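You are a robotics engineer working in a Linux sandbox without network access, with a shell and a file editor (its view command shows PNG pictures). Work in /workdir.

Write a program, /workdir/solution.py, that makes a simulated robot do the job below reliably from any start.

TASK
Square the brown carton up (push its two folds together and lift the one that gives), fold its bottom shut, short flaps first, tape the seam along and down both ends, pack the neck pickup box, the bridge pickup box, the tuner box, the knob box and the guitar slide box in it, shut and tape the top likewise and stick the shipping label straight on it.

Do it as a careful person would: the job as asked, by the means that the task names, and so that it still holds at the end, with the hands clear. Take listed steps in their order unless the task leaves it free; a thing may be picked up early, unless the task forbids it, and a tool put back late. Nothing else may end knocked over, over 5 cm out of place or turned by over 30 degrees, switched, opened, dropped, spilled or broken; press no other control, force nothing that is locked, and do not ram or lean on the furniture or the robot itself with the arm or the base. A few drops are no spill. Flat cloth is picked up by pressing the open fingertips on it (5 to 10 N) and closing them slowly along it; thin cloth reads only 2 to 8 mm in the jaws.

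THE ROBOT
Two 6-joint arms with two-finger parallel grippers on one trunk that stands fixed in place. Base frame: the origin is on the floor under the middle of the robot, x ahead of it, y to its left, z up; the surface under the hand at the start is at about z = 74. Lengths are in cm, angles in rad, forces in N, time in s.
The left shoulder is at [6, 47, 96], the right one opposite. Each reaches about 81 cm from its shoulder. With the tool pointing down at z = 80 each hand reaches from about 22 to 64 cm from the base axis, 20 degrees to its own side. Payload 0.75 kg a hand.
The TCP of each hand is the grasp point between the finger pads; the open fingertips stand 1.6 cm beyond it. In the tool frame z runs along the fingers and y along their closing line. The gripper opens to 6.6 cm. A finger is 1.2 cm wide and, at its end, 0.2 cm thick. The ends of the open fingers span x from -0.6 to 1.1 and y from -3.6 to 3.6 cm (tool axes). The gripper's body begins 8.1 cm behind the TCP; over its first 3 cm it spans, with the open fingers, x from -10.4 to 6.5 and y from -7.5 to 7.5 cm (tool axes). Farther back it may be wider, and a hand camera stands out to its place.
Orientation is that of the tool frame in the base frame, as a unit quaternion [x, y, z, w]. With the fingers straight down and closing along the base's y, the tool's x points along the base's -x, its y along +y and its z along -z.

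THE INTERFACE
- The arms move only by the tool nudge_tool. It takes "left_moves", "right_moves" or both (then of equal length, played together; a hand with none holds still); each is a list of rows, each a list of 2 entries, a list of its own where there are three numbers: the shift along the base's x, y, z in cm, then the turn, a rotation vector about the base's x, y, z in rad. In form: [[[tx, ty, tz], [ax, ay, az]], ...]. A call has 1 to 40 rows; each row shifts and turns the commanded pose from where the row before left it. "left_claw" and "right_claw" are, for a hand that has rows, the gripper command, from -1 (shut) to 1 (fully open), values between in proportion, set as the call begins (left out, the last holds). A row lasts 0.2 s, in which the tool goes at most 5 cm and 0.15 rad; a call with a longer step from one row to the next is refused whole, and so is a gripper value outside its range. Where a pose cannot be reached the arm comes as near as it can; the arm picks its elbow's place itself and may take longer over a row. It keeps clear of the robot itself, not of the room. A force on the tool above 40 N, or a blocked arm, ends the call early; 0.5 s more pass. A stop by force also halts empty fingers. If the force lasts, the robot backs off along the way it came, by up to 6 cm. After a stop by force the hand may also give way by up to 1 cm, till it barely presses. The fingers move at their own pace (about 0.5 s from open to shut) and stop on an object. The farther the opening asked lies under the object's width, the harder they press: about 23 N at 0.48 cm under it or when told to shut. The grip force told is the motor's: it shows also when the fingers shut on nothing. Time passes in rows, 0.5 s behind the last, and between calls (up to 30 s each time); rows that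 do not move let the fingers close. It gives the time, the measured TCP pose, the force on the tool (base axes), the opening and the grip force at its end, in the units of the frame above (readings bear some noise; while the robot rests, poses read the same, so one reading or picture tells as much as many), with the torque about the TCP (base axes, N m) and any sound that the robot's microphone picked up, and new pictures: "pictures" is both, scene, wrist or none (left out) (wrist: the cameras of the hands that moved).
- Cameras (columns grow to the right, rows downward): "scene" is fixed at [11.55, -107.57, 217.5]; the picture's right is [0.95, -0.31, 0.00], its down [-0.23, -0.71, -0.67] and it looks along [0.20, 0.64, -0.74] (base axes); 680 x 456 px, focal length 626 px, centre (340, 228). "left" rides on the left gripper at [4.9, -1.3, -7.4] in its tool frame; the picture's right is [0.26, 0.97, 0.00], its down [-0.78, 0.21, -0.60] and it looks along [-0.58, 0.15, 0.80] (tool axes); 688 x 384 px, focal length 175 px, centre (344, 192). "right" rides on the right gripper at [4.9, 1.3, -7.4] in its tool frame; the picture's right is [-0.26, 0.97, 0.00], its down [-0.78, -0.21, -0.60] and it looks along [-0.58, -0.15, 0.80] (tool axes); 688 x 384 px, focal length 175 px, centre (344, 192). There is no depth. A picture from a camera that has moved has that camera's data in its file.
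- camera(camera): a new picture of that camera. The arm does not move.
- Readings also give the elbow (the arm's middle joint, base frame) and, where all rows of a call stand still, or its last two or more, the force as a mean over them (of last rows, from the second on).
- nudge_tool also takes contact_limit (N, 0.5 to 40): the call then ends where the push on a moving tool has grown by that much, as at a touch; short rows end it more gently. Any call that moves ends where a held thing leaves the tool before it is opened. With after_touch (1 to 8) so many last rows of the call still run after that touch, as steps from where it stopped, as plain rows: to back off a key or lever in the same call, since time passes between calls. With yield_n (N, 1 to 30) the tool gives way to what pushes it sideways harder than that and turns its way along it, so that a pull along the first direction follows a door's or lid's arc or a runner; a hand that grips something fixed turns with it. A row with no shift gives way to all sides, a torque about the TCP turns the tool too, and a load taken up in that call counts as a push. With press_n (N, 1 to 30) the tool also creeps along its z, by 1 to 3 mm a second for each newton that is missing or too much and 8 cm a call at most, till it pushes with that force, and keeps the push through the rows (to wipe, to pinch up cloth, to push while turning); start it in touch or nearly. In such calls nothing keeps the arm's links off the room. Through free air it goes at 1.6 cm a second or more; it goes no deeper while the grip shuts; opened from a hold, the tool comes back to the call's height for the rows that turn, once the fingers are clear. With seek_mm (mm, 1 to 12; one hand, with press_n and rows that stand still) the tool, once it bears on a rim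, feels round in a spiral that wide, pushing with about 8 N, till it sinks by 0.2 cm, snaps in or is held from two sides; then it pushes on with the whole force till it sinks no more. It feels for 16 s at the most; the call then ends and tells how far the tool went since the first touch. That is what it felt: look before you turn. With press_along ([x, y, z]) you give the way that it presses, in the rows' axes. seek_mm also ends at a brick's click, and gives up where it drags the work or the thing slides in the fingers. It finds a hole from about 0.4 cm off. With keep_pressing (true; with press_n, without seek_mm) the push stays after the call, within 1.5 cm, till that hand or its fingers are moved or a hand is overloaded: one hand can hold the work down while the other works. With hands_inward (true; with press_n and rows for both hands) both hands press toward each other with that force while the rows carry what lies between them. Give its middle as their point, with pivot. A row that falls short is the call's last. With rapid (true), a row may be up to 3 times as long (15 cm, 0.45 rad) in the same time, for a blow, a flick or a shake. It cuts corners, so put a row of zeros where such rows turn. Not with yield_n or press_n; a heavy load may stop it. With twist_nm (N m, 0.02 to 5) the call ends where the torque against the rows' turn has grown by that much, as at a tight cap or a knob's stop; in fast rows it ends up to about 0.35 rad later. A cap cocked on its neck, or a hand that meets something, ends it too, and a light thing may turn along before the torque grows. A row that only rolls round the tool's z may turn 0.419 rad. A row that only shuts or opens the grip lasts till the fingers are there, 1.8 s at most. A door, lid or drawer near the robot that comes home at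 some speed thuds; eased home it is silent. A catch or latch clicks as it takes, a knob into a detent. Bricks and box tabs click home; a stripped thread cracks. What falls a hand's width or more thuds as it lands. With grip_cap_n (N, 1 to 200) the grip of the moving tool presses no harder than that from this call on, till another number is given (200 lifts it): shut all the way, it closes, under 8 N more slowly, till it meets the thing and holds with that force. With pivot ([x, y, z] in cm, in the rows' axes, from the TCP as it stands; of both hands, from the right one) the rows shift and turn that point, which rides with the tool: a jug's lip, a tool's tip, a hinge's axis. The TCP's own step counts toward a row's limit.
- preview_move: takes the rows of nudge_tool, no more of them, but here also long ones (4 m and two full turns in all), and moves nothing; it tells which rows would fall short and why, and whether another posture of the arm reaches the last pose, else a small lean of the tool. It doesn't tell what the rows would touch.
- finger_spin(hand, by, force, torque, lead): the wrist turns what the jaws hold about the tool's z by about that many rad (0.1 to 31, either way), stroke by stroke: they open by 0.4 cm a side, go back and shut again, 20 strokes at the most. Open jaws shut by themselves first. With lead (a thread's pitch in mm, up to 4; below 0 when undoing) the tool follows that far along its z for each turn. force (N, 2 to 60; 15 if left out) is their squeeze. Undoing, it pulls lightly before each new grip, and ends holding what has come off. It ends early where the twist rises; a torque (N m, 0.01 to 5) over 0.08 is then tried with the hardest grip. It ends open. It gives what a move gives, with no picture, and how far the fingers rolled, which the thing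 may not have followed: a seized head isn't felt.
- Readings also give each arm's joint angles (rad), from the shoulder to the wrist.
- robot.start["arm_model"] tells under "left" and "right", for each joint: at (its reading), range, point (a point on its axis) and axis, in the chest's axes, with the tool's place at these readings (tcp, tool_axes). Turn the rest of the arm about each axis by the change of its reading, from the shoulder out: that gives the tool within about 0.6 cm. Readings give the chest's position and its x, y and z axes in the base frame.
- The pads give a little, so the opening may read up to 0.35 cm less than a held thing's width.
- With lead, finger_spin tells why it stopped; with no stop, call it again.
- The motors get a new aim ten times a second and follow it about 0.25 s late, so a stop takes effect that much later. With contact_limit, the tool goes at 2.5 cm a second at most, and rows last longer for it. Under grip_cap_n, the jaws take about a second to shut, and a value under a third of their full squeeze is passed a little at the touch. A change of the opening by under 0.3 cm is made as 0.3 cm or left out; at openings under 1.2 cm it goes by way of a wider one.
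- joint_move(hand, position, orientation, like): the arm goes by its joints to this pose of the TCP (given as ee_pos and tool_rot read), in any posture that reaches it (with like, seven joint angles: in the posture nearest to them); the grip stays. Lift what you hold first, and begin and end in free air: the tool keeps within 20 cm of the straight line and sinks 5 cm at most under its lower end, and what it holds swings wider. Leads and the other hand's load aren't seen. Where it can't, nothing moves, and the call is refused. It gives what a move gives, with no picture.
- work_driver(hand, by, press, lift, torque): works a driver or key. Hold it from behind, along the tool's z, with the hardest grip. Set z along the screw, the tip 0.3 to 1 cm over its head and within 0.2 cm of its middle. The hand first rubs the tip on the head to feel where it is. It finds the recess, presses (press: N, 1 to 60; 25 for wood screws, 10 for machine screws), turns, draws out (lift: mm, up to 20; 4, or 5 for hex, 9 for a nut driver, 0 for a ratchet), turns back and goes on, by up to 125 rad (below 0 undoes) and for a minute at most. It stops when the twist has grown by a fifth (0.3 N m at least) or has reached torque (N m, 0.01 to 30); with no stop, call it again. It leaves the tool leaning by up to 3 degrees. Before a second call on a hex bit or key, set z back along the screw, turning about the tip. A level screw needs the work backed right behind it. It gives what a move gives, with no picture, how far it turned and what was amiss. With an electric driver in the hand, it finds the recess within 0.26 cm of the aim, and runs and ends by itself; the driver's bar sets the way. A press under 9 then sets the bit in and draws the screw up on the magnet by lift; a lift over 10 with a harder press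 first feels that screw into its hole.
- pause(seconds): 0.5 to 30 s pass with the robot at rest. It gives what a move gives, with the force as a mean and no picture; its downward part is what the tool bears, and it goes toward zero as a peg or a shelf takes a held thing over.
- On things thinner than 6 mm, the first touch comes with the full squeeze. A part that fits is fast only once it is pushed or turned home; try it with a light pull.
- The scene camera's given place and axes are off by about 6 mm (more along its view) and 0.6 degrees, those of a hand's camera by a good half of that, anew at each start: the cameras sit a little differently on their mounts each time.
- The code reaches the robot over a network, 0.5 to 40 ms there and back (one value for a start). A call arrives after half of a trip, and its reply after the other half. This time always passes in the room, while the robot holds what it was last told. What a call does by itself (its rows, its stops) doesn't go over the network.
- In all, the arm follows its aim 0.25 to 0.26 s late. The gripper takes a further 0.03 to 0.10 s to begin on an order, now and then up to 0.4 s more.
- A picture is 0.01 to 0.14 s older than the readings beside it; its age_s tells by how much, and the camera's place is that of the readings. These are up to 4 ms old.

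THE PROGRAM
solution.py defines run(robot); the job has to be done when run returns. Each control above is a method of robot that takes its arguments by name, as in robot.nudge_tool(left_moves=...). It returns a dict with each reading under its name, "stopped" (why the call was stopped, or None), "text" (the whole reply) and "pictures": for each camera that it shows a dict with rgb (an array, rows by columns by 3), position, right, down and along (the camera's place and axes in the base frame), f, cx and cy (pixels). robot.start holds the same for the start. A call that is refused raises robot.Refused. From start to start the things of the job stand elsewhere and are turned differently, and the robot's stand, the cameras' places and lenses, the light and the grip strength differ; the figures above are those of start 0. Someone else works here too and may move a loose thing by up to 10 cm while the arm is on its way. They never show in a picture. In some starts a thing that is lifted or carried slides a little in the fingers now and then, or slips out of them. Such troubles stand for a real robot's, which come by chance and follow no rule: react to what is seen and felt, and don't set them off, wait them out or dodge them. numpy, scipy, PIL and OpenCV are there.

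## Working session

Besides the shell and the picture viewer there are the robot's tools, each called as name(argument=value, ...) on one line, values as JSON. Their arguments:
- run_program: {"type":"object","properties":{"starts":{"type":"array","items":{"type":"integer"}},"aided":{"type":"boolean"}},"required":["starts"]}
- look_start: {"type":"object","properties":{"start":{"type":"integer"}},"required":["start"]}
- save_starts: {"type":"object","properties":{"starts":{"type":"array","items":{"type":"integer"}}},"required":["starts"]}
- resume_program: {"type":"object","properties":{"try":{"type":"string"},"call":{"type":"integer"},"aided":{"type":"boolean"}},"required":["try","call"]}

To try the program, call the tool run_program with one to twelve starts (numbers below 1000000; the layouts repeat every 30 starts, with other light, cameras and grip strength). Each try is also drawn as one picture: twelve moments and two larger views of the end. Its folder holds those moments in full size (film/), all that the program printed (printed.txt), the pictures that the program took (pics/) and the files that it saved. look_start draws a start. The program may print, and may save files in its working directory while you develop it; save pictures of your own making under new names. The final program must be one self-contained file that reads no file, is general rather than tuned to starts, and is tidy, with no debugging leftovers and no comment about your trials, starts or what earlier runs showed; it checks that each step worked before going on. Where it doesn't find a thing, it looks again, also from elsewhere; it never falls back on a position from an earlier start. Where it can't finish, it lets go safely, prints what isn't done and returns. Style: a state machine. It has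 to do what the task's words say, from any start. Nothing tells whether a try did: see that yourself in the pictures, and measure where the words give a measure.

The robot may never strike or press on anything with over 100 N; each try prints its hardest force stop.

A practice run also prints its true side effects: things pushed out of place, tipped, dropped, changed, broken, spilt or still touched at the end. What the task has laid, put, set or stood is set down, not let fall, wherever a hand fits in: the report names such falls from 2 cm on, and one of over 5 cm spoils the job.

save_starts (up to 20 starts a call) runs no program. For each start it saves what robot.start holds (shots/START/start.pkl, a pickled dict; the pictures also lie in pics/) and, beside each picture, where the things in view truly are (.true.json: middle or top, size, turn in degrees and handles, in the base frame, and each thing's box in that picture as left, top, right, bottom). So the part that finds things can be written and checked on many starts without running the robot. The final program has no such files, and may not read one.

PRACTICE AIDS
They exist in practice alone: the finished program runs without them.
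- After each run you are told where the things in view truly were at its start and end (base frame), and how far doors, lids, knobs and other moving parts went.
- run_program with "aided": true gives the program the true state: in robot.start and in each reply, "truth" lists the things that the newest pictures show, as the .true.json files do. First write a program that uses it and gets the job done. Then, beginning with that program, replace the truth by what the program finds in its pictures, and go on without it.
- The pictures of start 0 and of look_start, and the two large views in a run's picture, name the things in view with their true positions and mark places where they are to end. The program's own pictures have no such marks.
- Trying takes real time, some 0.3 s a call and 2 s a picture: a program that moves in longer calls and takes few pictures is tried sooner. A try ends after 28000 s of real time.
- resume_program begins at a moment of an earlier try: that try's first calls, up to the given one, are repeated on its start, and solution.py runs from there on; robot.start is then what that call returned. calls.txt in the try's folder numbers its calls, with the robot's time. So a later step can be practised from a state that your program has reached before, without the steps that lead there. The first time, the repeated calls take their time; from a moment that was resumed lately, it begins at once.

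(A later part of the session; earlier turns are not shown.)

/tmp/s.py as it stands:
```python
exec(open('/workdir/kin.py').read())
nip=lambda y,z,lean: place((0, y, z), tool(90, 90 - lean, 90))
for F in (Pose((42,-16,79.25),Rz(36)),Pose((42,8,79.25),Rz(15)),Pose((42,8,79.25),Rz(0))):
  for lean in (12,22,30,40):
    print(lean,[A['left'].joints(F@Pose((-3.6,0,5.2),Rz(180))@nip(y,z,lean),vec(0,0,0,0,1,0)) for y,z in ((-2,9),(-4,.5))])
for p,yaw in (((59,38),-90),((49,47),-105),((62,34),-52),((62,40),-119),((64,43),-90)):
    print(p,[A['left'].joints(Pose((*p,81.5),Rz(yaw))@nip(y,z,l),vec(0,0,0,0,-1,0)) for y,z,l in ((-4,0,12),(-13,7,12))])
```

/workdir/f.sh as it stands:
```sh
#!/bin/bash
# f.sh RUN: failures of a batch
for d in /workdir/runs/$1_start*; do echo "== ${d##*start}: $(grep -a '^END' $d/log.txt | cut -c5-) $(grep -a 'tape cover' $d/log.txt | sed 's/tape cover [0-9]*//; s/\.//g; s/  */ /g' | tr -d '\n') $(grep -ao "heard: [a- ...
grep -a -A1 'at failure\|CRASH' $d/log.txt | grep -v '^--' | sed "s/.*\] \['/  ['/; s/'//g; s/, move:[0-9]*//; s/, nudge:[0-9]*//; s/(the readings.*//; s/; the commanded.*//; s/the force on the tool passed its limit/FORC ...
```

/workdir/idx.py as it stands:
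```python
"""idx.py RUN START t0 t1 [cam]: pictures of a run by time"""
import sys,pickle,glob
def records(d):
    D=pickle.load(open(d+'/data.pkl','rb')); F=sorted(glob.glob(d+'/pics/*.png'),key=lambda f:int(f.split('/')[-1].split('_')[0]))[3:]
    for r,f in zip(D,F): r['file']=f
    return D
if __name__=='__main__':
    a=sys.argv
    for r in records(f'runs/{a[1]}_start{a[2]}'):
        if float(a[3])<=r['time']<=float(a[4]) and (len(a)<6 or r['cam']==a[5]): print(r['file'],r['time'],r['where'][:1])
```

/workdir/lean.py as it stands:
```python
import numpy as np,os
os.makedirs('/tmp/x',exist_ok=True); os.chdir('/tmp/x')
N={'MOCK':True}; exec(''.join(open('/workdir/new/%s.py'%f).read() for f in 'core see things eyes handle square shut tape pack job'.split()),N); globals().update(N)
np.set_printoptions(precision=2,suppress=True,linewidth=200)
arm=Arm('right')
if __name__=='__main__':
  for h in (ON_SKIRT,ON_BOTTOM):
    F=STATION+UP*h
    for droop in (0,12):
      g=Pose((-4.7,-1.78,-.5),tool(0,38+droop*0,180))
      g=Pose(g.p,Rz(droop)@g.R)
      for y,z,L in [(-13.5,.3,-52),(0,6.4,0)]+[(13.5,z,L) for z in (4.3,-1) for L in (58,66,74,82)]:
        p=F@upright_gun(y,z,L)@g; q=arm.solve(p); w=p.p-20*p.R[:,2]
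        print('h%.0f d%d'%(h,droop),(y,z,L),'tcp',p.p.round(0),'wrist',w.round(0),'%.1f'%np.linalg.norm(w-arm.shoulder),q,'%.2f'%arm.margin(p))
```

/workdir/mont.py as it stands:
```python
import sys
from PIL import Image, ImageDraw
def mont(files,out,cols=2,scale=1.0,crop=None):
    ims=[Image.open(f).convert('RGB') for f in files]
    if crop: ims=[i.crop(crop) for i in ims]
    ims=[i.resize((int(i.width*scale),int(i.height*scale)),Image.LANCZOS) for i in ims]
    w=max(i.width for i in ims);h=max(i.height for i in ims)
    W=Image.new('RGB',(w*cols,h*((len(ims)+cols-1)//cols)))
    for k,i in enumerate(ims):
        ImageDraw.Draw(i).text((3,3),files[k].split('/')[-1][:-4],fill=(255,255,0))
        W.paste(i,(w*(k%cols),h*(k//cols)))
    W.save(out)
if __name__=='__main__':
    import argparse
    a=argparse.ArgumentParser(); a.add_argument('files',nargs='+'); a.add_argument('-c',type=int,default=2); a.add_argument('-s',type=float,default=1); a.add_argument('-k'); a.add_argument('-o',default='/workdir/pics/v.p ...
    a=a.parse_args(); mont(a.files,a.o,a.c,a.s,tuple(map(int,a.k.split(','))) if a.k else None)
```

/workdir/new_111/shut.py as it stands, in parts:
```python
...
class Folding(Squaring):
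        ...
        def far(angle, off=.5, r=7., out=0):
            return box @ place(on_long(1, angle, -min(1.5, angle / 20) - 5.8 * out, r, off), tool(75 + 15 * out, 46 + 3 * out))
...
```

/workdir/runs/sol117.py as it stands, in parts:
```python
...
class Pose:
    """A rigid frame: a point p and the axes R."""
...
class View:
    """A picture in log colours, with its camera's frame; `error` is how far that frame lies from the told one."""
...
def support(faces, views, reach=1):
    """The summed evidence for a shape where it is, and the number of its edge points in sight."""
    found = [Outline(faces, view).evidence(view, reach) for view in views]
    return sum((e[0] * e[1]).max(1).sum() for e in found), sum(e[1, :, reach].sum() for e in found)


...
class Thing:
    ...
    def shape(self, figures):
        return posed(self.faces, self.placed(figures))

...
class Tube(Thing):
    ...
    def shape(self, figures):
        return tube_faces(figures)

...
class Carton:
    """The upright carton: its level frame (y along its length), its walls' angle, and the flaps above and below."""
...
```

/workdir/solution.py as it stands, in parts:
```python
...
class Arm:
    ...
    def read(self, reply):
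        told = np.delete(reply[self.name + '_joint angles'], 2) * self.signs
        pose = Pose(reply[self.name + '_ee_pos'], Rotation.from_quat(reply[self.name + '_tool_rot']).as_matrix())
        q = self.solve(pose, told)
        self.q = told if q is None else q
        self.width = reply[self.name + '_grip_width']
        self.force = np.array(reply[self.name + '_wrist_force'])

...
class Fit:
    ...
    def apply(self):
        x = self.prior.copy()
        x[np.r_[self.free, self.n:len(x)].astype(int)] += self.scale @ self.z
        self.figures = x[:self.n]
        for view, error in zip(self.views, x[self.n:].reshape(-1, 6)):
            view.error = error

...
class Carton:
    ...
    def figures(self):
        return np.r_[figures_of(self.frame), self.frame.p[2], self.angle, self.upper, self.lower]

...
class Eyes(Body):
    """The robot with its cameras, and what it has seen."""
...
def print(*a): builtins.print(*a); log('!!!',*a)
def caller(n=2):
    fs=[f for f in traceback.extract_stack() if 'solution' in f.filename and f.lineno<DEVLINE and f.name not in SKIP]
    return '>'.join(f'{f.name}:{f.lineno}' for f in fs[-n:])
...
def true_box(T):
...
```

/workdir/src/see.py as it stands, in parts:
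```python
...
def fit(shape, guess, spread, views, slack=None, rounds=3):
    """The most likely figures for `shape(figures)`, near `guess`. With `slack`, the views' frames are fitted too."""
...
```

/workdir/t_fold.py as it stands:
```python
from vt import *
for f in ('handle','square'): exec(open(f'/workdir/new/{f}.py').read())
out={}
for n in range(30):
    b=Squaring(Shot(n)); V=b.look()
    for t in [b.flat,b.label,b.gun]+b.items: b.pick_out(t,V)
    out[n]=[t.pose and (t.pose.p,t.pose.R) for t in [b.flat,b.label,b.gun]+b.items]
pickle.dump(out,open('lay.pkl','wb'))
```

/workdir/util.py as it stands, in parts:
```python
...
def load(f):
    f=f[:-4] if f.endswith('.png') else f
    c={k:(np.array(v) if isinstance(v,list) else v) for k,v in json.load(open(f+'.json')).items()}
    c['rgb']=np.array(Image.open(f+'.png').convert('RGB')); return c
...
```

```bash
cd /workdir; cp -r new new_117; ./f.sh 117 2>&1 | cut -c1-200; python3 fin.py 117; for s in 73 76; do grep -B12 -A12 '!!! ' runs/117_start$s/log.txt | cut -c1-190; done
```

```text
== 50: done 1021.9 cpu 43 {'pack_boxes': 0}  [100 100 100] [100 100 100] RSRS
== 52: done 1033.0 cpu 49 {'pack_boxes': 0}  [100 100 100] [100 100 100] RSRS
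== 60: done 1073.2 cpu 48 {'pack_boxes': 0}  [100 100 100] [100 100 100] RSrSRS
== 68: done 1043.1 cpu 37 {'pack_boxes': 0}  [100 100 100] [100 100 100] RSrSRS
== 69: done 1030.9 cpu 43 {'pack_boxes': 0}  [100 100 100] [100 100 100] RSrSrSRS
== 70: done 1065.2 cpu 44 {'pack_boxes': 0}  [100 100 100] [100 100 100] rrSRSRSrS
  [pack_boxes:2034, pack:1784, pick:1248] row 3 (left hand): the held thing left the tool 
== 71: done 1038.2 cpu 44 {'pack_boxes': 0}  [100 100 100] [100 100 100] RSRS
== 72: done 1044.3 cpu 42 {'pack_boxes': 0}  [100 100 100] [100 100 100] RSRS
== 73: done 1066.3 cpu 48 {'fold_bottom': 1, 'pack_boxes': 0}  [100 100 100] [100 100 100] RSrSrSRS
  [fold_bottom:1976, fold_flaps:1997] the flaps are not folded in 
== 76: done 1095.6 cpu 49 {'pack_boxes': 0, 'fold_top': 1}  [100 100 100] [100 100 100] RSRSrS
  [fold_top:2039, fold_flaps:1997] the flaps are not folded in 
== 77: done 1033.3 cpu 41 {'tape_bottom': 1, 'pack_boxes': 0}  [100 100 100] [100 100 100] RSRS
  [tape_bottom:2009, tape_seam:1746, stow_gun:1739, lay_gun:1181, travel:388] row 9 (right hand): the held thing left the tool 
== 78: done 1057.6 cpu 46 {'pack_boxes': 0}  [100 100 100] [100 100 100] RSrSRS
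50 label [-3.5 0.3 5.3] 0 t0 gun 0.4 0
52 label [-3.4 0.2 5.3] -0 t0 gun 0.4 0
60 label [-3.3 0.3 5.3] -1 t0 gun 0.8 0
68 label [-3.6 0.8 5.3] -2 t0 gun 0.1 0
69 label [-4. -0.1 5.3] -1 t0 gun 0.4 1
70 label [-3.8 0.2 5.3] -1 t0 gun 0.4 0
71 label [-3.6 0.2 5.3] -0 t0 gun 0.2 1
72 label [-3.7 0.6 5.3] 1 t0 gun 0.7 -1
73 label [-3.5 0.7 5.3] -1 t0 gun 0.6 0
76 label [-3.2 0.3 5.3] 2 t0 gun 0.4 0
77 label [-3.7 0.7 5.3] -1 t0 gun 1.1 -1
78 label [-3.6 0.1 5.3] 0 t0 gun 0.7 0
see stand_up:1422 #96 p43 lrs q0.70/778 m122 z8 box [42.   0.1 -0.2] w90 [-11 -15   2  -1] d[-0.3  0.1] -0.2 | true t0 w90 [-8 -8 0 0] z0.0
see find_carton:1464 #99 p46 lrs q0.69/804 m128 z3 box [42.   0.  -0.2] w90 [-11 -11   2   0] d[-0.3  0.1] -0.2 | true t0 w90 [-8 -8 0 0] z-0.0
===== fold_bottom call 99 t 156.1 cpu 10
see find_carton:1464 #102 p49 lrs q0.70/808 m129 z2 box [42.   0.  -0.2] w90 [-11 -11   2   0] d[-0.3  0.1] -0.2 | true t0 w90 [-8 -8 0 0] z0.0
see fold_shorts:1477 #107 p52 lrs q0.70/428 m70 z3 box [42.1  0.2 -0.3] w90 [ -9 -10   2   0] d[-0.2  0.3] -0.2 | true t0 w90 [-8 -8 0 0] z0.0
see pinch_near:1485 #113 p55 lrs q0.61/658 m82 z2 box [41.7  0.3 -0.4] w90 [54 95  2  0] d[-0.2  0.4] -0.3 | true t0 w90 [51 96 0 0] z0.1
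see pinch_near:1495 #123 p57 sr q0.65/294 m42 z3 box [42.8  0.6 -3. ] w89 [96 83 57  0] d[-0.3  0.1] 0.1 | true t0 w88 [94 84 42 0] z0.0
see fold_far:1508 #129 p60 lrs q0.58/593 m65 z6 box [42.4  0.6 -4.1] w90 [87 87 23 44] d[-0.4  0.2] 0.2 | true t0 w90 [87 87 22 45] z0.1
see fold_far:1517 #137 p63 lrs q0.66/569 m82 z2 box [42.7  0.4 -5.9] w90 [93 90 22 92] d[-0.3  0.3] -0.4 | true t0 w90 [90 90 21 90] z0.1
see fold_near:1528 #144 p66 lrs q0.61/668 m83 z2 box [42.8  0.4 -5.9] w90 [87 86 46 51] d[-0.3  0.2] -0.3 | true t0 w89 [87 88 47 52] z0.1
see fold_near:1528 #144 p66 lrs q0.63/586 m79 z3 box [42.8  0.4 -6.1] w90 [86 71 47 96] d[-0.3  0.2] -0.4 | true t0 w89 [87 88 47 52] z0.1
   at failure p69 [43.   0.2 87.1] y-5.6 t0 w89 [87 88 47 52] ['fold_bottom:1976', 'fold_flaps:1997']
!!! fold_bottom: the flaps are not folded in
===== fold_bottom call 151 t 238.3 cpu 13
see find_carton:1464 #154 p72 lrs q0.67/439 m65 z3 box [42.7  0.4 -5.9] w90 [89 74 48 92] d[-0.3  0.2] -0.3 | true t0 w89 [87 ? 47 52] z0.0
see find_carton:1464 #154 p72 lrs q0.67/469 m71 z1 box [42.7  0.4 -5.8] w90 [89 75 48 52] d[-0.3  0.2] -0.3 | true t0 w89 [87 ? 47 52] z0.0
see see_flaps:1534 #158 p75 lrs q0.68/533 m82 z3 box [42.8  0.3 -5.7] w90 [87 79 47 51] d[-0.2  0.1] -0.1 | true t0 w89 [87 88 47 52] z0.0
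see see_flaps:1534 #158 p75 lrs q0.69/532 m84 z2 box [42.8  0.3 -5.7] w90 [87 80 47 51] d[-0.2  0.1] -0.1 | true t0 w89 [87 88 47 52] z0.0
see fold_far:1517 #165 p78 lrs q0.62/595 m76 z3 box [42.7  0.3 -5.9] w91 [90 99 48 92] d[-0.3  0.1] -0.2 | true t0 w89 [90 90 47 90] z0.0
see fold_near:1528 #172 p81 lrs q0.61/625 m78 z2 box [42.9  0.4 -6.1] w90 [87 86 49 52] d[-0.3  0.2] -0.3 | true t0 w90 [88 88 50 52] z0.0
see fold_near:1528 #172 p81 lrs q0.60/620 m75 z3 box [42.9  0.4 -6.1] w90 [87 86 49 52] d[-0.3  0.2] -0.3 | true t0 w90 [88 88 50 52] z0.0
===== tape_bottom call 172 t 271.0 cpu 16
see find_carton:1464 #175 p84 lrs q0.60/620 m77 z1 box [42.9  0.4 -6.1] w90 [88 86 49 52] d[-0.3  0.2] -0.3 | true t0 w90 [88 88 50 52] z0.0
see close_in:1590 #183 p87 lrs q0.72/491 m82 z6 box [42.9  0.5 -5.8] w90 [87 88 52 53] d[-0.2  0.3] 0.1 | true t0 w90 [88 88 50 52] z0.0
see open_out:1598 #192 p90 lrs q0.78/580 m111 z8 box [ 40.9 -17.9  36. ] w91 [89 83 51 52] d[-0.2  0.1] -0.1 | true t0 w90 [87 87 49 50] z0.1
see find_carton:1464 #430 p160 lrs q0.63/370 m51 z1 box [40.8  0.3  3.4] w90 [-36 -33 -46 -51] d[0.1 0.2] 0.2 | true t0 w90 [-35 ? -46 -48] z-0.0
see find_carton:1464 #438 p163 lrs q0.59/669 m79 z3 box [41.3  0.8  5.9] w90 [-35 -38 -15 -15] d[0.1 0.2] -0.2 | true t0 w90 [-35 -39 -17 -17] z0.0
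see fold_shorts:1477 #443 p166 lrs q0.56/580 m61 z1 box [41.3  0.8  5.7] w90 [-37 -38 -19 -18] d[0.1 0.2] -0.4 | true t0 w90 [-35 -39 -17 -17] z0.0
see pinch_near:1485 #449 p169 lrs q0.60/645 m79 z2 box [41.3  0.7  6. ] w90 [ 55 100 -14 -17] d[0.1 0.1] -0.2 | true t0 w90 [54 101 -17 -17] z0.0
see pinch_near:1495 #459 p171 sr q0.62/296 m38 z2 box [41.4  1.   4.1] w90 [ 87  85  46 -15] d[0.1 0.1] -0.2 | true t0 w90 [87 87 47 -17] z0.0
see fold_far:1508 #465 p174 lrs q0.45/608 m36 z5 box [41.4  1.1  4.2] w90 [89 90 23 53] d[0.  0.1] 0.0 | true t0 w90 [88 88 21 56] z0.0
see fold_far:1508 #465 p174 lrs q0.47/614 m39 z8 box [41.4  1.1  4.1] w90 [83 89 23 56] d[0.1 0.2] -0.1 | true t0 w90 [88 88 21 56] z0.0
see fold_far:1508 #465 p174 lrs q0.50/475 m37 z4 box [41.5  1.2  4.4] w90 [85 89 93 94] d[0.1 0.2] 0.1 | true t0 w90 [88 88 21 56] z0.0
see fold_far:1517 #473 p177 lrs q0.52/528 m48 z3 box [41.5  1.1  3.7] w90 [93 84 94 93] d[0.1 0.2] -0.4 | true t0 w90 [90 90 7 90] z0.0
see fold_near:1528 #480 p180 lrs q0.59/604 m71 z1 box [41.5  1.   3.9] w90 [86 86 44 47] d[0.1 0.1] -0.1 | true t0 w90 [87 87 45 49] z0.0
see fold_near:1528 #480 p180 lrs q0.60/592 m72 z1 box [41.5  1.   3.9] w90 [ 84 -53  44  96] d[0.1 0.2] -0.2 | true t0 w90 [87 87 45 49] z-0.0
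   at failure p183 [41.4  0.9 79.2] y4.1 t0 w90 [87 87 45 49] ['fold_top:2039', 'fold_flaps:1997']
!!! fold_top: the flaps are not folded in
===== fold_top call 487 t 763.5 cpu 38
see find_carton:1464 #490 p186 lrs q0.59/363 m42 z4 box [41.4  1.1  4. ] w90 [ 80 -50  43  98] d[0.  0.2] 0.1 | true t0 w90 [87 ? 45 49] z0.0
see find_carton:1464 #490 p186 lrs q0.74/317 m57 z3 box [41.4  1.1  4.1] w90 [ 80  92  45 101] d[0.  0.2] 0.1 | true t0 w90 [87 ? 45 49] z-0.0
see see_flaps:1534 #494 p189 lrs q0.69/495 m78 z3 box [41.5  1.   3.8] w90 [80 83 43 94] d[0.1 0.1] -0.2 | true t0 w90 [87 87 45 49] z0.0
see see_flaps:1534 #494 p189 lrs q0.67/553 m84 z1 box [41.5  1.   3.8] w90 [80 81 43 47] d[0.1 0.1] -0.2 | true t0 w90 [87 87 45 49] z0.1
see fold_far:1517 #501 p192 lrs q0.61/566 m71 z2 box [41.6  1.   4.2] w90 [87 90 44 91] d[0.1 0.1] 0.1 | true t0 w90 [90 90 45 90] z0.0
see fold_near:1528 #508 p195 lrs q0.62/607 m79 z1 box [41.5  1.   4.1] w90 [86 85 49 47] d[0.1 0.1] 0.1 | true t0 w90 [87 87 48 49] z0.0
see fold_near:1528 #508 p195 lrs q0.62/603 m79 z1 box [41.5  1.   4.1] w90 [80 85 49 48] d[0.1 0.1] 0.0 | true t0 w90 [87 87 48 49] z0.0
===== tape_top call 508 t 796.0 cpu 41
see find_carton:1464 #511 p198 lrs q0.61/595 m76 z1 box [41.5  1.   4. ] w90 [85 84 49 48] d[0.1 0.1] -0.1 | true t0 w90 [87 87 48 49] z0.0
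see close_in:1590 #519 p201 lrs q0.59/537 m64 z1 box [41.5  1.1  3.8] w90 [89 81 50 50] d[0.1 0.3] -0.3 | true t0 w90 [87 87 48 49] z-0.0
see open_out:1598 #529 p204 lrs q0.68/482 m76 z1 box [ 40.8 -17.7  36.2] w90 [90 82 49 50] d[0.1 0. ] 0.4 | true t0 w90 [87 87 47 48] z-0.0
```

```bash
cd /workdir; wc -l t_fold.py t_fold2.py vt.py; cat t_fold2.py; cat vt.py | head -60; ls runs | tr '\n' ' ' | tail -c 1500; df -h . | tail -1
```

```text
   8 t_fold.py
   7 t_fold2.py
  25 vt.py
  40 total
from vt import *
for f in ('handle','square'): exec(open(f'/workdir/new/{f}.py').read())
L=pickle.load(open('lay.pkl','rb'))
for n in range(30):
    b=Squaring(Shot(n))
    for t,p in zip([b.flat,b.label,b.gun]+b.items,L[n]): t.pose=p and Pose(*p)
    print(n,'flat',figures_of(b.flat.pose).round(),'lab',figures_of(b.label.pose).round(),'gun',b.gun.pose and figures_of(b.gun.pose).round(),np.array([clearance(b.fold_points(v),b.label.boxes()) for v in (3,0,-3,-6)]).round(1))
"""dev: offline perception bench"""
import os
os.environ['OPENBLAS_NUM_THREADS']='1'
import pickle,time,sys
from PIL import Image
from idx import records
from tab import things as true_things
for f in ('core','see','things','eyes'): exec(compile(open(f'/workdir/new/{f}.py').read(),f,'exec'))
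cv2.setNumThreads(1)
np.set_printoptions(precision=2,suppress=True,linewidth=170,legacy='1.25')
_t=open('/workdir/old/src_v1/truth.py').read(); exec(_t[_t.index('PARTS='):_t.index('def panels')])
_t=open('/workdir/old/vt.py').read(); exec(_t[_t.index('def true_carton'):])
class Shot:
    def __init__(s,n): s.start=pickle.load(open(f'/workdir/shots/{n}/start.pkl','rb')); s.pics=dict(s.start['pictures'])
    def camera(s,camera): return dict(pictures=s.pics)
def eyes(n):
    b=Eyes(Shot(n)); V=b.look()
    for v in V: v.rgb=b.robot.pics[v.camera]['rgb']
    return b,V
def view_of(b,r,**k):
    w=' '.join(r['where'])
    for h,(p,R,width) in r['hands'].items():
        b.arm[h].q=b.arm[h].solve(Pose(p,R),vec(0,0,0,0,-1 if h=='left' and any(k in w for k in ('shift','flip','stick','peel')) else 1,0)); b.arm[h].width=width
    c=r['cam']; b.robot.pics[c]=dict(r['pic'],rgb=np.array(Image.open(r['file']).convert('RGB')))
    v=b.look(c,**k)[0]; v.rgb=b.robot.pics[c]['rgb']; v.name=r['file'].split('/')[-1]; return v
rt7 082_start7 083_start7 084_start7 085_start7 086_start7 087_start7 088_start7 089_start7 090_start7 091_start7 092_start7 093_start7 094_start7 095_start7 096_start7 097_start7 098_start7 099_start7 100_start7 101_start7 102_start12 102_start15 102_start16 102_start3 103_start12 104_start12 105_start12 106_start12 106_start15 106_start16 106_start21 106_start29 106_start3 106_start6 106_start8 107_start29 107_start3 107_start8 107_start9 108_start12 108_start16 108_start29 108_start3 108_start6 108_start8 109_start0 109_start12 109_start3 109_start7 110_start1 110_start10 110_start13 110_start16 110_start19 110_start2 110_start29 110_start4 110_start5 110_start6 110_start8 110_start9 111_start31 111_start32 111_start34 111_start35 111_start36 111_start38 111_start39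 111_start41 111_start44 111_start45 111_start46 111_start49 112_start33 112_start37 112_start40 112_start43 112_start47 112_start48 112_start57 112_start59 112_start61 112_start62 112_start74 112_start75 113_start33 113_start40 113_start48 113_start50 113_start51 113_start52 113_start53 113_start54 113_start55 113_start56 113_start58 113_start62 114_start37 114_start48 114_start50 114_start52 114_start60 114_start62 114_start63 114_start64 114_start65 114_start66 114_start67 114_start75 115_start66 116_start50 117_start50 117_start52 117_start60 117_start68 117_start69 117_start70 117_start71 117_start72 117_start73 117_start76 117_start77 117_start78 sol110.py sol111.py sol112.py sol113.py sol114.py sol117.py /dev/vda        252G  9.8G   72G  13% /
```

```bash
cd /workdir; grep -ln REPLAY *.py *.sh old/*.py 2>/dev/null; ls old | head -50; ls runs/117_start73 runs/117_start73/pics | head -20; cat idx.py
```

```text
solution.py
mock.py
src_v1
vt.py
runs/117_start73:
calls.txt
data.pkl
film
film.png
log.txt
pics
printed.txt
solution.py
trace.txt

runs/117_start73/pics:
000_left.json
000_left.png
000_right.json
000_right.png
000_scene.json
000_scene.png
002_right.json
002_right.png
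"""idx.py RUN START t0 t1 [cam]: pictures of a run by time"""
import sys,pickle,glob
def records(d):
    D=pickle.load(open(d+'/data.pkl','rb')); F=sorted(glob.glob(d+'/pics/*.png'),key=lambda f:int(f.split('/')[-1].split('_')[0]))[3:]
    for r,f in zip(D,F): r['file']=f
    return D
if __name__=='__main__':
    a=sys.argv
    for r in records(f'runs/{a[1]}_start{a[2]}'):
        if float(a[3])<=r['time']<=float(a[4]) and (len(a)<6 or r['cam']==a[5]): print(r['file'],r['time'],r['where'][:1])
```

```bash
cd /workdir; cat > replay.py <<'E'
"""replay.py RUN START HOOKFILE: reruns a try's own program on its recorded replies"""
import os; os.environ['OPENBLAS_NUM_THREADS']='1'
import sys,pickle,glob,numpy as np
from PIL import Image
d=f'/workdir/runs/{sys.argv[1]}_start{sys.argv[2]}'; D=pickle.load(open(d+'/data.pkl','rb'))
F=sorted(glob.glob(d+'/pics/*.png'),key=lambda f:int(f.split('/')[-1].split('_')[0]))[3:]
hook=open(sys.argv[3]).read(); w=f'/tmp/rp{sys.argv[1]}_{sys.argv[2]}'; os.makedirs(w,exist_ok=True); os.chdir(w)
N={'REPLAY':True,'__name__':'s','TAG':f'{sys.argv[1]}_{sys.argv[2]}'}; exec(compile(open(d+'/solution.py').read(),'solution.py','exec'),N); N['cv2'].setNumThreads(1)
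exec(hook,N)
class R:
    class Refused(Exception): pass
    start=D['start']; rec=iter(D['rec']); pics=iter(F)
    def __getattr__(s,name):
        def call(**k):
            n,o,p,c=next(s.rec)
            if n!=name: print('diverged',c); raise N['Halt']
            if p: o=dict(o,pictures={a:dict(b,rgb=np.array(Image.open(next(s.pics)).convert('RGB'))) for a,b in p.items()})
            return o
        return call
N['run'](R()); N.get('FINISH',lambda:0)()
E
cat > /tmp/hk.py <<'E'
CASES=[]; _sf=Eyes.scan_flaps
def scan_flaps(b,fit):
    fit.apply(); tb=true_box(FRESH)
    if tb:
        vs=[dict(camera=v.camera,error=v.error,told=(v.told.p,v.told.R),f=v.f,centre=v.centre,shade=v.shade.astype(np.float16),open=v.open.astype(np.uint8),pivot=v.pivot) for v in fit.views]
        CASES.append((TAG,caller(1),fit.figures.copy(),fit.quality,vs,tb[2][tb[2].rindex('[')+1:-1].split()))
    return _sf(b,fit)
Eyes.scan_flaps=scan_flaps
def FINISH(): pickle.dump(CASES,open('/tmp/cases_%s.pkl'%TAG,'wb')); builtins.print(TAG,len(CASES))
E
time (for s in 50 52 60 68 69 70 71 72 73 76 77 78; do echo $s; done | xargs -P2 -I{} python3 replay.py 117 {} /tmp/hk.py)
```

```text
END done {'pack_boxes': 0}
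117_50 6
END done {'pack_boxes': 0}
117_52 10
END done {'pack_boxes': 0}
117_68 4
END done {'pack_boxes': 0}
117_60 8
END done {'pack_boxes': 0}
117_69 7
pack_boxes: stopped in row 3 (left hand): the held thing left the tool; the commanded pose is now the measured one
END done {'pack_boxes': 0}
117_70 7
END done {'pack_boxes': 0}
117_71 6
END done {'pack_boxes': 0}
117_72 6
fold_bottom: the flaps are not folded in
END done {'fold_bottom': 1, 'pack_boxes': 0}
117_73 10
fold_top: the flaps are not folded in
END done {'pack_boxes': 0, 'fold_top': 1}
117_76 10
tape_bottom: stopped in row 9 (right hand): the held thing left the tool; the commanded pose is now the measured one
END done {'tape_bottom': 1, 'pack_boxes': 0}
117_77 6
END done {'pack_boxes': 0}
117_78 7
real	4m14.062s
user	7m57.531s
sys	0m9.308s
```

```bash
cd /workdir; cat > t_scan.py <<'E'
import os; os.environ['OPENBLAS_NUM_THREADS']='1'
from lean import *
import pickle,glob,sys
cv2.setNumThreads(1)
A=list(range(-60,96,7)); out=[]
for f in sorted(glob.glob('/tmp/cases_*.pkl'))[int(sys.argv[1])::2]:
    for tag,where,fig,q,vs,true in pickle.load(open(f,'rb')):
        V=[]
        for d in vs:
            v=View.__new__(View); v.__dict__.update(d); v.told=Pose(*d['told']); v.shade=d['shade'].astype(np.float32); v.open=d['open'].astype(np.float32); V.append(v)
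        T=np.array([fig[5+i] if t=='?' else float(t) for i,t in enumerate(true)])
        base=fig.copy(); base[5:9]=np.where(np.abs(fig[5:9]-T)<12,fig[5:9],T)
        for k in range(5,9):
            if true[k-5]=='?': continue
            cur=np.array([support(Carton.shape(np.r_[base[:k],a,base[k+1:]]),V,3) for a in [base[k]]+A])
            out.append((tag,where,k-5,T[k-5],base[k],cur))
pickle.dump(out,open('/tmp/scan%s.pkl'%sys.argv[1],'wb'))
E
time (python3 t_scan.py 0 & python3 t_scan.py 1; wait); cat > t_scan2.py <<'E'
import pickle,numpy as np
O=pickle.load(open('/tmp/scan0.pkl','rb'))+pickle.load(open('/tmp/scan1.pkl','rb')); A=np.arange(-60,96,7)
print(len(O))
for bar in (.15,.2,.25,.3,.35,.4,.45):
  row=[]
  for stick in (0,2,4,6,8):
    fa=0;miss=0;n=0
    for tag,w,k,T,b,c in O:
        m=c[:,0]-bar*c[:,1]; best=m[1:].argmax(); far=np.abs(A-T)>20
        fa+= m[1:][best]-stick>m[0] and far[best]
        near=m[1:][~far].max()
        miss+=((m[1:][far]+stick>near)|(m[1:][far].max()>near)).mean()
    row.append('%d/%.1f'%(fa,miss))
  print(bar,row)
E
python3 t_scan2.py
```

```text
346
0.15 ['19/20.0', '15/21.1', '13/22.4', '9/24.0', '6/25.7']
0.2 ['11/12.0', '10/13.4', '6/14.5', '5/16.0', '3/17.5']
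0.25 ['10/12.0', '9/13.1', '6/14.3', '4/15.5', '2/17.4']
0.3 ['9/10.0', '7/11.4', '6/12.6', '3/13.9', '2/16.7']
0.35 ['12/13.0', '10/14.1', '5/15.3', '2/18.2', '2/21.5']
0.4 ['15/20.0', '11/21.2', '7/23.1', '3/26.7', '2/30.7']
0.45 ['27/31.0', '21/33.1', '15/35.7', '10/39.1', '4/42.3']
real	0m39.730s
user	1m17.903s
sys	0m0.204s
```

```bash
cd /workdir; cat >> t_scan2.py <<'E'
for tag,w,k,T,b,c in O:
    m=c[:,0]-.32*c[:,1]; best=m[1:].argmax(); far=np.abs(A-T)>20
    if m[1:][best]-3>m[0] and far[best]: print(tag,w,k,T,round(b),A[best],(m[1:][best]-m[0]).round(1),c[0].round(),c[best+1].round())
E
python3 t_scan2.py | tail -9; grep -h "see_lag" runs/117_start*/log.txt | cut -c1-150; grep -A8 '!!! ' runs/117_start77/log.txt | cut -c1-170;  grep "tape g" runs/117_start77/log.txt | cut -c1-170
```

```text
0.35 ['12/13.0', '10/14.1', '5/15.3', '2/18.2', '2/21.5']
0.4 ['15/20.0', '11/21.2', '7/23.1', '3/26.7', '2/30.7']
0.45 ['27/31.0', '21/33.1', '15/35.7', '10/39.1', '4/42.3']
117_73 fold_near:1528 1 88.0 86 66 6.8 [422. 668.] [414. 621.]
117_76 pack:1794 2 -46.0 -46 -25 3.8 [309. 604.] [319. 625.]
117_76 fold_near:1528 1 87.0 86 -53 7.5 [372. 604.] [401. 671.]
117_76 fold_near:1528 3 49.0 47 94 9.7 [372. 604.] [373. 577.]
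117_76 find_carton:1464 3 49.0 49 87 4.5 [233. 384.] [231. 365.]
117_76 fold_near:1528 1 87.0 85 -53 5.5 [387. 607.] [412. 668.]
see see_lag:1617 #261 p104 lrs q0.40/576 m38 z11 lag [41.7 -0.3 92.8 -0.4 29.1] [41.8  0.4 92.4] y-2.1 t26 w90 [0 -0 1 ?]
see see_lag:1617 #258 p104 lrs q0.38/349 m18 z12 lag [41.7 -1.2 90.4 -5.6 34.3] [41.4  0.8 92.3] y-3.3 t40 w90 [0 0 -0 1]
see see_lag:1617 #298 p115 lrs q0.38/580 m34 z9 lag [41.4 -0.4 92.  -1.9 37.6] [41.5  0.7 92. ] y-3.0 t34 w90 [0 -0 1 -0]
see see_lag:1617 #282 p111 lrs REJECT q0.27/536 m7 z7 lag [40.7 -1.  92.2 -1.6 52.3] [41.3  0.8 92.5] y-3.8 t45 w90 [0 -0 0 ?]
see see_lag:1617 #264 p104 lrs q0.38/527 m32 z5 lag [41.5  0.1 92.9 -1.8 35.2] [41.7  0.6 92.5] y-4.0 t30 w90 [0 -0 0 1]
see see_lag:1617 #292 p111 lrs q0.35/572 m28 z6 lag [41.5 -0.6 92.7  0.  41.8] [41.5  0.5 92.1] y-3.2 t36 w90 [-0 0 ? ?]
see see_lag:1617 #280 p111 lrs q0.34/496 m23 z6 lag [41.3 -0.4 92.7 -4.4 47.5] [41.4  1.  92.5] y-4.5 t43 w90 [0 0 -0 ?]
see see_lag:1617 #286 p111 lrs q0.33/588 m23 z7 lag [41.1  0.2 92.2 -6.  41.9] [40.6  0.8 92.2] y-4.0 t42 w90 [0 0 -0 1]
see see_lag:1617 #282 p119 lrs q0.47/453 m43 z8 lag [42.8 -0.3 92.1 -1.   9.7] [42.7  0.1 92.5] y-2.9 t13 w90 [0 0 1 -0]
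see see_lag:1617 #286 p113 lrs q0.47/532 m50 z10 lag [43.2  0.  92.6 -2.5  0.8] [43.   0.1 92.6] y-2.4 t4 w90 [0 -0 0 ?]
see see_lag:1617 #262 p110 lrs q0.39/523 m34 z6 lag [41.4 -0.3 92.8 -1.1 36.9] [41.7  0.2 92.5] y-3.1 t33 w90 [0 0 0 ?]
see see_lag:1617 #291 p120 lrs q0.40/382 m25 z8 lag [41.7 -0.9 90.4 -4.6 30.6] [41.3  0.5 92.3] y-3.6 t38 w90 [0 0 0 ?]
!!! tape_bottom: stopped in row 9 (right hand): the held thing left the tool; the commanded pose is now the measured one
===== tape_bottom call 236 t 401.3 cpu 16
see find_carton:1464 #239 p101 lrs q0.63/285 m38 z4 box [ 40.5 -17.9  35.5] w91 [95 91 87 89]
see tape_cover:1751 #243 p104 lrs q0.67/393 m58 z3 box [ 40.5 -17.8  36.8] w90 [91 90 89 90] d[-0.   0.1] -0.1 | true t0 w90 [90 90 90 90] z-0.0
tape cover 244 [100. 100. 100.]
===== turn_over call 244 t 410.2 cpu 16
see close_in:1590 #252 p107 lrs q0.72/494 m82 z4 box [ 40.5 -17.9  36.9] w91 [96 92 88 88] d[ 0. -0.] 0.0 | true t0 w90 [90 90 90 90] z0.1
see see_lag:1617 #262 p110 lrs q0.39/523 m34 z6 lag [41.4 -0.3 92.8 -1.1 36.9] [41.7  0.2 92.5] y-3.1 t33 w90 [0 0 0 ?]
see open_out:1598 #269 p113 lrs q0.56/540 m57 z2 box [39.8 -0.1  1.7] w90 [-1  0  2  0] d[0.  0.2] 0.4 | true t0 w90 [0 0 ? 0] z-0.0
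see survey:1932 #5 p5 rsl q0.71/323 m54 z4 tape g [ 50.5 -24.3   5. ] 
see find:1065 #9 p9 sr q0.70/146 m25 z0 tape g [ 50.4 -24.1   5. ] 
see close_on:1074 #12 p11 sr q0.65/257 m36 z4 tape g [ 50.6 -23.9   4.5] d[-0.6  0.4] -0 t0 z0.0
see move_gun:1190 #22 p13 sr q0.78/264 m50 z6 tape g [ 52.1 -64.  -50.8] d[0.  0.3] -1 t0 z0.0
see find:1065 #178 p81 sr q0.75/102 m20 z2 tape g [ 52.2 -64.3 -50.1] 
see close_on:1074 #181 p83 sr q0.84/355 m79 z1 tape g [ 52.3 -64.3 -49.6] d[0.2 0. ] 0 t0 z0.0
see find:1065 #482 p190 sr q0.63/99 m14 z2 tape g [ 50.4 -65.4 -47.8] [ 0.1  0.9 -0.4] d[0.1 0.1] 1 t0 z0.0
see close_on:1074 #485 p192 sr q0.85/340 m77 z0 tape g [ 50.6 -65.4 -48. ] [0. 0. 0.] d[0.3 0.1] 1 t0 z0.0
see find:1065 #611 p230 sr q0.80/138 m30 z1 tape g [ 51.7 -64.3 -50. ] d[0.2 0. ] 1 t0 z0.0
see close_on:1074 #614 p232 sr q0.75/192 m37 z0 tape g [ 51.8 -64.3 -50.4] d[0.3 0. ] 1 t0 z0.0
see move_gun:1190 #623 p234 sr q0.66/343 m51 z1 tape g [ 50.2 -24.4   3.7] d[0.  0.3] -0 t0 z0.0
```

```bash
cd /workdir; grep -H "STOP.*left the tool" runs/1{06,07,08,09,10,11,12,13,14,17}_start*/log.txt | sed 's/runs\///; s/\/log.txt//; s/stopped in//; s/: the held.*//' | cut -c1-130; echo; grep -h "TXT" runs/117_start*/log.txt | sed 's/TXT [0-9]* //' | sed 's/[0-9.]\+/N/g' | sort | uniq -c | sort -rn | head -20 | cut -c1-220
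```

```text
106_start15:STOP  row 6 (left hand)
106_start21:STOP  row 4 (left hand)
108_start16:STOP  row 4 (right hand)
108_start16:STOP  row 1 (left hand)
108_start3:STOP  row 4 (left hand)
109_start0:STOP 138 fold_longs:1343>caller:1759  row 4 (left hand)
109_start12:STOP 140 fold_longs:1343>caller:1759  row 4 (left hand)
109_start3:STOP 119 fold_longs:1343>caller:1759  row 4 (left hand)
110_start10:STOP 140 fold_bottom:1723>fold_longs:1350  row 3 (left hand)
110_start16:STOP 157 fold_bottom:1723>fold_longs:1350  row 3 (left hand)
110_start29:STOP 112 fold_bottom:1723>fold_longs:1350  row 3 (left hand)
110_start4:STOP 118 fold_bottom:1723>fold_longs:1350  row 3 (left hand)
110_start6:STOP 153 fold_bottom:1723>fold_longs:1350  row 4 (left hand)
110_start8:STOP 122 fold_bottom:1723>fold_longs:1350  row 6 (left hand)
111_start31:STOP 117 fold_bottom:1827>fold_longs:1404  row 5 (left hand)
111_start32:STOP 116 fold_bottom:1827>fold_longs:1404  row 4 (left hand)
111_start34:STOP 316 pack:1653>pick:1182  row 3 (left hand)
111_start38:STOP 138 fold_bottom:1827>fold_longs:1404  row 4 (left hand)
111_start39:STOP 312 pack:1653>pick:1182  row 3 (left hand)
111_start39:STOP 625 move_gun:1135>take_gun:1124  row 6 (right hand)
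111_start41:STOP 225 fold_bottom:1827>fold_longs:1404  row 4 (left hand)
111_start41:STOP 442 pack_boxes:1853>pack:1662  row 4 (left hand)
111_start44:STOP 340 pack:1653>pick:1182  row 3 (left hand)
111_start45:STOP 116 fold_bottom:1827>fold_longs:1404  row 4 (left hand)
111_start49:STOP 116 fold_bottom:1827>fold_longs:1404  row 5 (left hand)
112_start33:STOP 120 fold_flaps:1900>pinch_near:1426  row 9 (left hand)
112_start37:STOP 120 fold_flaps:1900>pinch_near:1426  row 4 (left hand)
112_start43:STOP 122 fold_flaps:1900>pinch_near:1426  row 4 (left hand)
112_start43:STOP 194 tape_seam:1660>run_tape:1608  row 6 (right hand)
112_start47:STOP 116 fold_flaps:1900>pinch_near:1426  row 4 (left hand)
112_start48:STOP 137 fold_flaps:1900>pinch_near:1426  row 5 (left hand)
112_start57:STOP 120 fold_flaps:1900>pinch_near:1426  row 4 (left hand)
112_start59:STOP 118 fold_flaps:1900>pinch_near:1426  row 4 (left hand)
112_start61:STOP 123 fold_flaps:1900>pinch_near:1426  row 4 (left hand)
112_start62:STOP 272 tape_seam:1659>take_gun:1135  row 6 (right hand)
112_start74:STOP 144 fold_flaps:1900>pinch_near:1426  row 4 (left hand)
113_start33:STOP 120 fold_flaps:1941>pinch_near:1448  row 5 (left hand)
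113_start50:STOP 121 fold_flaps:1941>pinch_near:1448  row 3 (left hand)
113_start51:STOP 122 fold_flaps:1941>pinch_near:1448  row 4 (left hand)
113_start53:STOP 139 fold_flaps:1941>pinch_near:1448  row 4 (left hand)
113_start55:STOP 378 pack_boxes:1981>pack:1741  row 1 (right hand)
113_start56:STOP 118 fold_flaps:1941>pinch_near:1448  row 4 (left hand)
114_start37:STOP 120 fold_flaps:1949>pinch_near:1447  row 4 (left hand)
114_start50:STOP 125 fold_flaps:1949>pinch_near:1447  row 4 (left hand)
114_start62:STOP 120 fold_flaps:1949>pinch_near:1447  row 7 (left hand)
114_start63:STOP 121 fold_flaps:1949>pinch_near:1447  row 3 (left hand)
114_start64:STOP 119 fold_flaps:1949>pinch_near:1447  row 4 (left hand)
114_start65:STOP 139 fold_flaps:1949>pinch_near:1447  row 8 (left hand)
114_start66:STOP 17 move_gun:1147>lay_gun:1139  row 7 (right hand)
114_start67:STOP 121 fold_flaps:1949>pinch_near:1447  row 4 (left hand)
114_start75:STOP 120 fold_flaps:1949>pinch_near:1447  row 4 (left hand)
114_start75:STOP 377 pack_boxes:1989>pack:1749  row 4 (right hand)
117_start50:STOP 119 fold_flaps:1993>pinch_near:1491  row 4 (left hand)
117_start60:STOP 153 fold_flaps:1993>pinch_near:1491  row 4 (left hand)
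117_start68:STOP 141 fold_flaps:1993>pinch_near:1491  row 9 (left hand)
117_start70:STOP 360 pack:1784>pick:1248  row 3 (left hand)
117_start71:STOP 142 fold_flaps:1993>pinch_near:1491  row 4 (left hand)
117_start76:STOP 146 fold_flaps:1993>pinch_near:1491  row 8 (left hand)
117_start77:STOP 229 stow_gun:1739>lay_gun:1181  row 9 (right hand)
117_start78:STOP 150 fold_flaps:1993>pinch_near:1491  row 3 (left hand)

     86   run_tape:N ['heard: rip']
     74   on_wall:N ['heard: rip']
     24   stow_gun:N ['heard: snap']
     24   run_tape:N ['heard: rip, rip, rip, rip']
     18   run_tape:N ['heard: rip, rip, rip']
      9   on_wall:N ['heard: rip, rip']
      7   run_tape:N ['heard: rip, rip']
      6   run_tape:N ['heard: rip, rip, rip, rip, rip']
      6   make_way:N ['heard: rip']
      3   on_wall:N ['heard: snap, rip, rip']
      3   on_wall:N ['heard: rip, snap, rip']
      2   on_wall:N ['heard: snap, rip']
      1   run_tape:N ['heard: snap, rip']
      1   peel_label:N ["left hand out of reach, approached as far as the arm can: row N (row N: the arm would meet the robot's body; short by N cm and N rad)"]
      1   on_wall:N ['heard: snap']
```

```bash
cd /workdir; cat pv.py; for s in 69 50 73 60; do echo == $s; awk '/===== tape_bottom/{f=1} /===== turn_over/{f=0} f' runs/117_start$s/log.txt | grep "TXT\|tape_cover" | cut -c1-100; done; cat rl.py
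```

```text
"""pv.py RUN START call[,call..] [cols scale]: montage of the pictures taken by these camera calls"""
import sys,pickle,glob,os
from mont import mont
def files(run,start):
    d='/workdir/runs/%s_start%s/'%(run,start); D=pickle.load(open(d+'data.pkl','rb')); F=sorted(glob.glob(d+'pics/*.png'),key=lambda f:int(os.path.basename(f).split('_')[0]))
    base=0
    if D.get('resume'):
        import zlib,base64; base=pickle.loads(zlib.decompress(base64.b64decode(D['resume'])))[0]['call']
    C=[(i+base,list(r[2])[0]) for i,r in enumerate(D['rec'],1) if r[0]=='camera']; F=F[len(F)-len(C):]
    assert all(c in f for (i,c),f in zip(C,F)),'order'
    return {i:f for (i,c),f in zip(C,F)}
if __name__=='__main__':
    out=[]
    for spec in sys.argv[1].split('/'):
        run,start,calls=spec.split(':'); M=files(run,start)
        for c in calls.split(','):
            a,b=(c.split('-')*2)[:2] if '-' in c else (c,c)
            out+=[M[i] for i in range(int(a),int(b)+1) if i in M]
    mont(out,'/workdir/pics/v.png',int(sys.argv[2]) if len(sys.argv)>2 else 3,float(sys.argv[3]) if len(sys.argv)>3 else .62,tuple(map(int,sys.argv[4].split(','))) if len(sys.argv)>4 else None)
== 69
  TXT 209 on_wall:1691 ['heard: rip']
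  TXT 210 on_wall:1692 ['heard: rip']
  TXT 211 run_tape:1704 ['heard: rip']
  TXT 217 run_tape:1707 ['heard: rip']
  TXT 218 run_tape:1708 ['heard: rip, rip, rip']
  TXT 219 make_way:1725 ['heard: rip']
  TXT 226 run_tape:1710 ['heard: rip, rip, rip, rip']
  TXT 227 run_tape:1710 ['heard: rip']
  TXT 228 run_tape:1713 ['heard: rip']
  TXT 232 on_wall:1691 ['heard: rip']
  TXT 233 on_wall:1692 ['heard: rip']
  TXT 235 stow_gun:1734 ['heard: snap']
see tape_cover:1751 #246 p98 lrs q0.71/378 m62 z5 box [ 40.7 -18.   37.2] w90 [90 90 91 94] d[0.1 0.
== 50
  TXT 207 on_wall:1692 ['heard: rip, rip']
  TXT 208 run_tape:1704 ['heard: rip']
  TXT 213 run_tape:1707 ['heard: rip']
  TXT 214 run_tape:1708 ['heard: rip, rip, rip, rip']
  TXT 222 run_tape:1710 ['heard: rip, rip, rip, rip']
  TXT 223 run_tape:1710 ['heard: rip']
  TXT 224 run_tape:1713 ['heard: rip']
  TXT 229 on_wall:1691 ['heard: rip']
  TXT 230 on_wall:1692 ['heard: rip']
  TXT 232 stow_gun:1734 ['heard: snap']
see tape_cover:1751 #243 p98 lrs q0.69/369 m58 z5 box [ 40.4 -18.2  37. ] w90 [91 90 90 91] d[-0.1 -
== 73
  TXT 227 on_wall:1691 ['heard: rip']
  TXT 228 on_wall:1692 ['heard: rip']
  TXT 229 run_tape:1704 ['heard: rip']
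  TXT 235 run_tape:1707 ['heard: rip']
  TXT 236 run_tape:1708 ['heard: rip, rip, rip']
  TXT 243 make_way:1728 ['heard: rip']
  TXT 244 run_tape:1710 ['heard: rip, rip, rip']
  TXT 245 run_tape:1710 ['heard: rip, rip']
  TXT 246 run_tape:1713 ['heard: rip']
  TXT 250 on_wall:1691 ['heard: rip']
  TXT 251 on_wall:1692 ['heard: rip']
  TXT 253 stow_gun:1734 ['heard: snap']
see tape_cover:1751 #264 p113 lrs q0.66/379 m54 z6 box [ 40.8 -18.   36.3] w90 [101  90  89  90] d[-
== 60
  TXT 241 on_wall:1692 ['heard: rip, rip']
  TXT 242 run_tape:1704 ['heard: rip']
  TXT 247 run_tape:1707 ['heard: rip']
  TXT 248 run_tape:1708 ['heard: rip, rip, rip, rip']
  TXT 257 run_tape:1710 ['heard: rip, rip, rip, rip']
  TXT 258 run_tape:1710 ['heard: rip']
  TXT 259 run_tape:1713 ['heard: rip']
  TXT 264 on_wall:1692 ['heard: rip']
  TXT 266 stow_gun:1734 ['heard: snap']
see tape_cover:1751 #277 p109 lrs q0.68/417 m63 z4 box [ 40.8 -17.5  35.6] w90 [98 90 89 90] d[ 0.1 
"""true roller path in the carton's frame"""
import pickle,sys,re,numpy as np,os
os.makedirs('/tmp/x',exist_ok=True); os.chdir('/tmp/x')
N={'MOCK':True}; exec(''.join(open('/workdir/new/%s.py'%f).read() for f in 'core see things eyes handle square shut tape pack job dev'.split()),N); globals().update(N)
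D=pickle.load(open('/workdir/runs/%s_start%s/data.pkl'%tuple(sys.argv[1:3]),'rb')); F=None; src=None; line=''; act=False
for i,r in enumerate(D['rec'],1):
    T={x['name']:x for x in r[1].get('truth',[])}; tb=true_box(T)
    if tb: F=Pose(tb[0].p,Rz(wrap(heading(tb[0].R[:,0])+90,180)))
    g=T.get('red tape gun')
    if g and r[0]!='camera' and g['tilt']>70 and F is not None:
        c,h=F.local(g['centre']),F.local(g['handles'][0]); d=c-h
        lean=np.degrees(np.arctan2(-d[1],-d[2]))-np.degrees(np.arctan2(1.78,8.95))
        G=Pose(c,Rx(-lean)@np.array([[0,0,-1],[0,-1,0],[-1,0,0.]])); p=c+G.R@ROLLER; p[0]=c[0]+d[0]*1.45
        snd=re.search('heard: (.*)',r[1]['text']); snd=snd.group(1).replace('rip','r').replace('snap','S').replace(', ','') if snd else ''
        gap=np.linalg.norm(np.maximum(np.abs(p[1:])-(11.3,5.2),0))-1.3
        if gap<1.2 or snd: line+='%d(%.1f %.1f %.1f L%.0f g%.1f)%s '%(i,*p,lean,gap,snd); act=True
    elif act and g and g['tilt']<30: sys.stdout.write(line+'\n'); line=''; act=False
sys.stdout.write(line+'\n')
```

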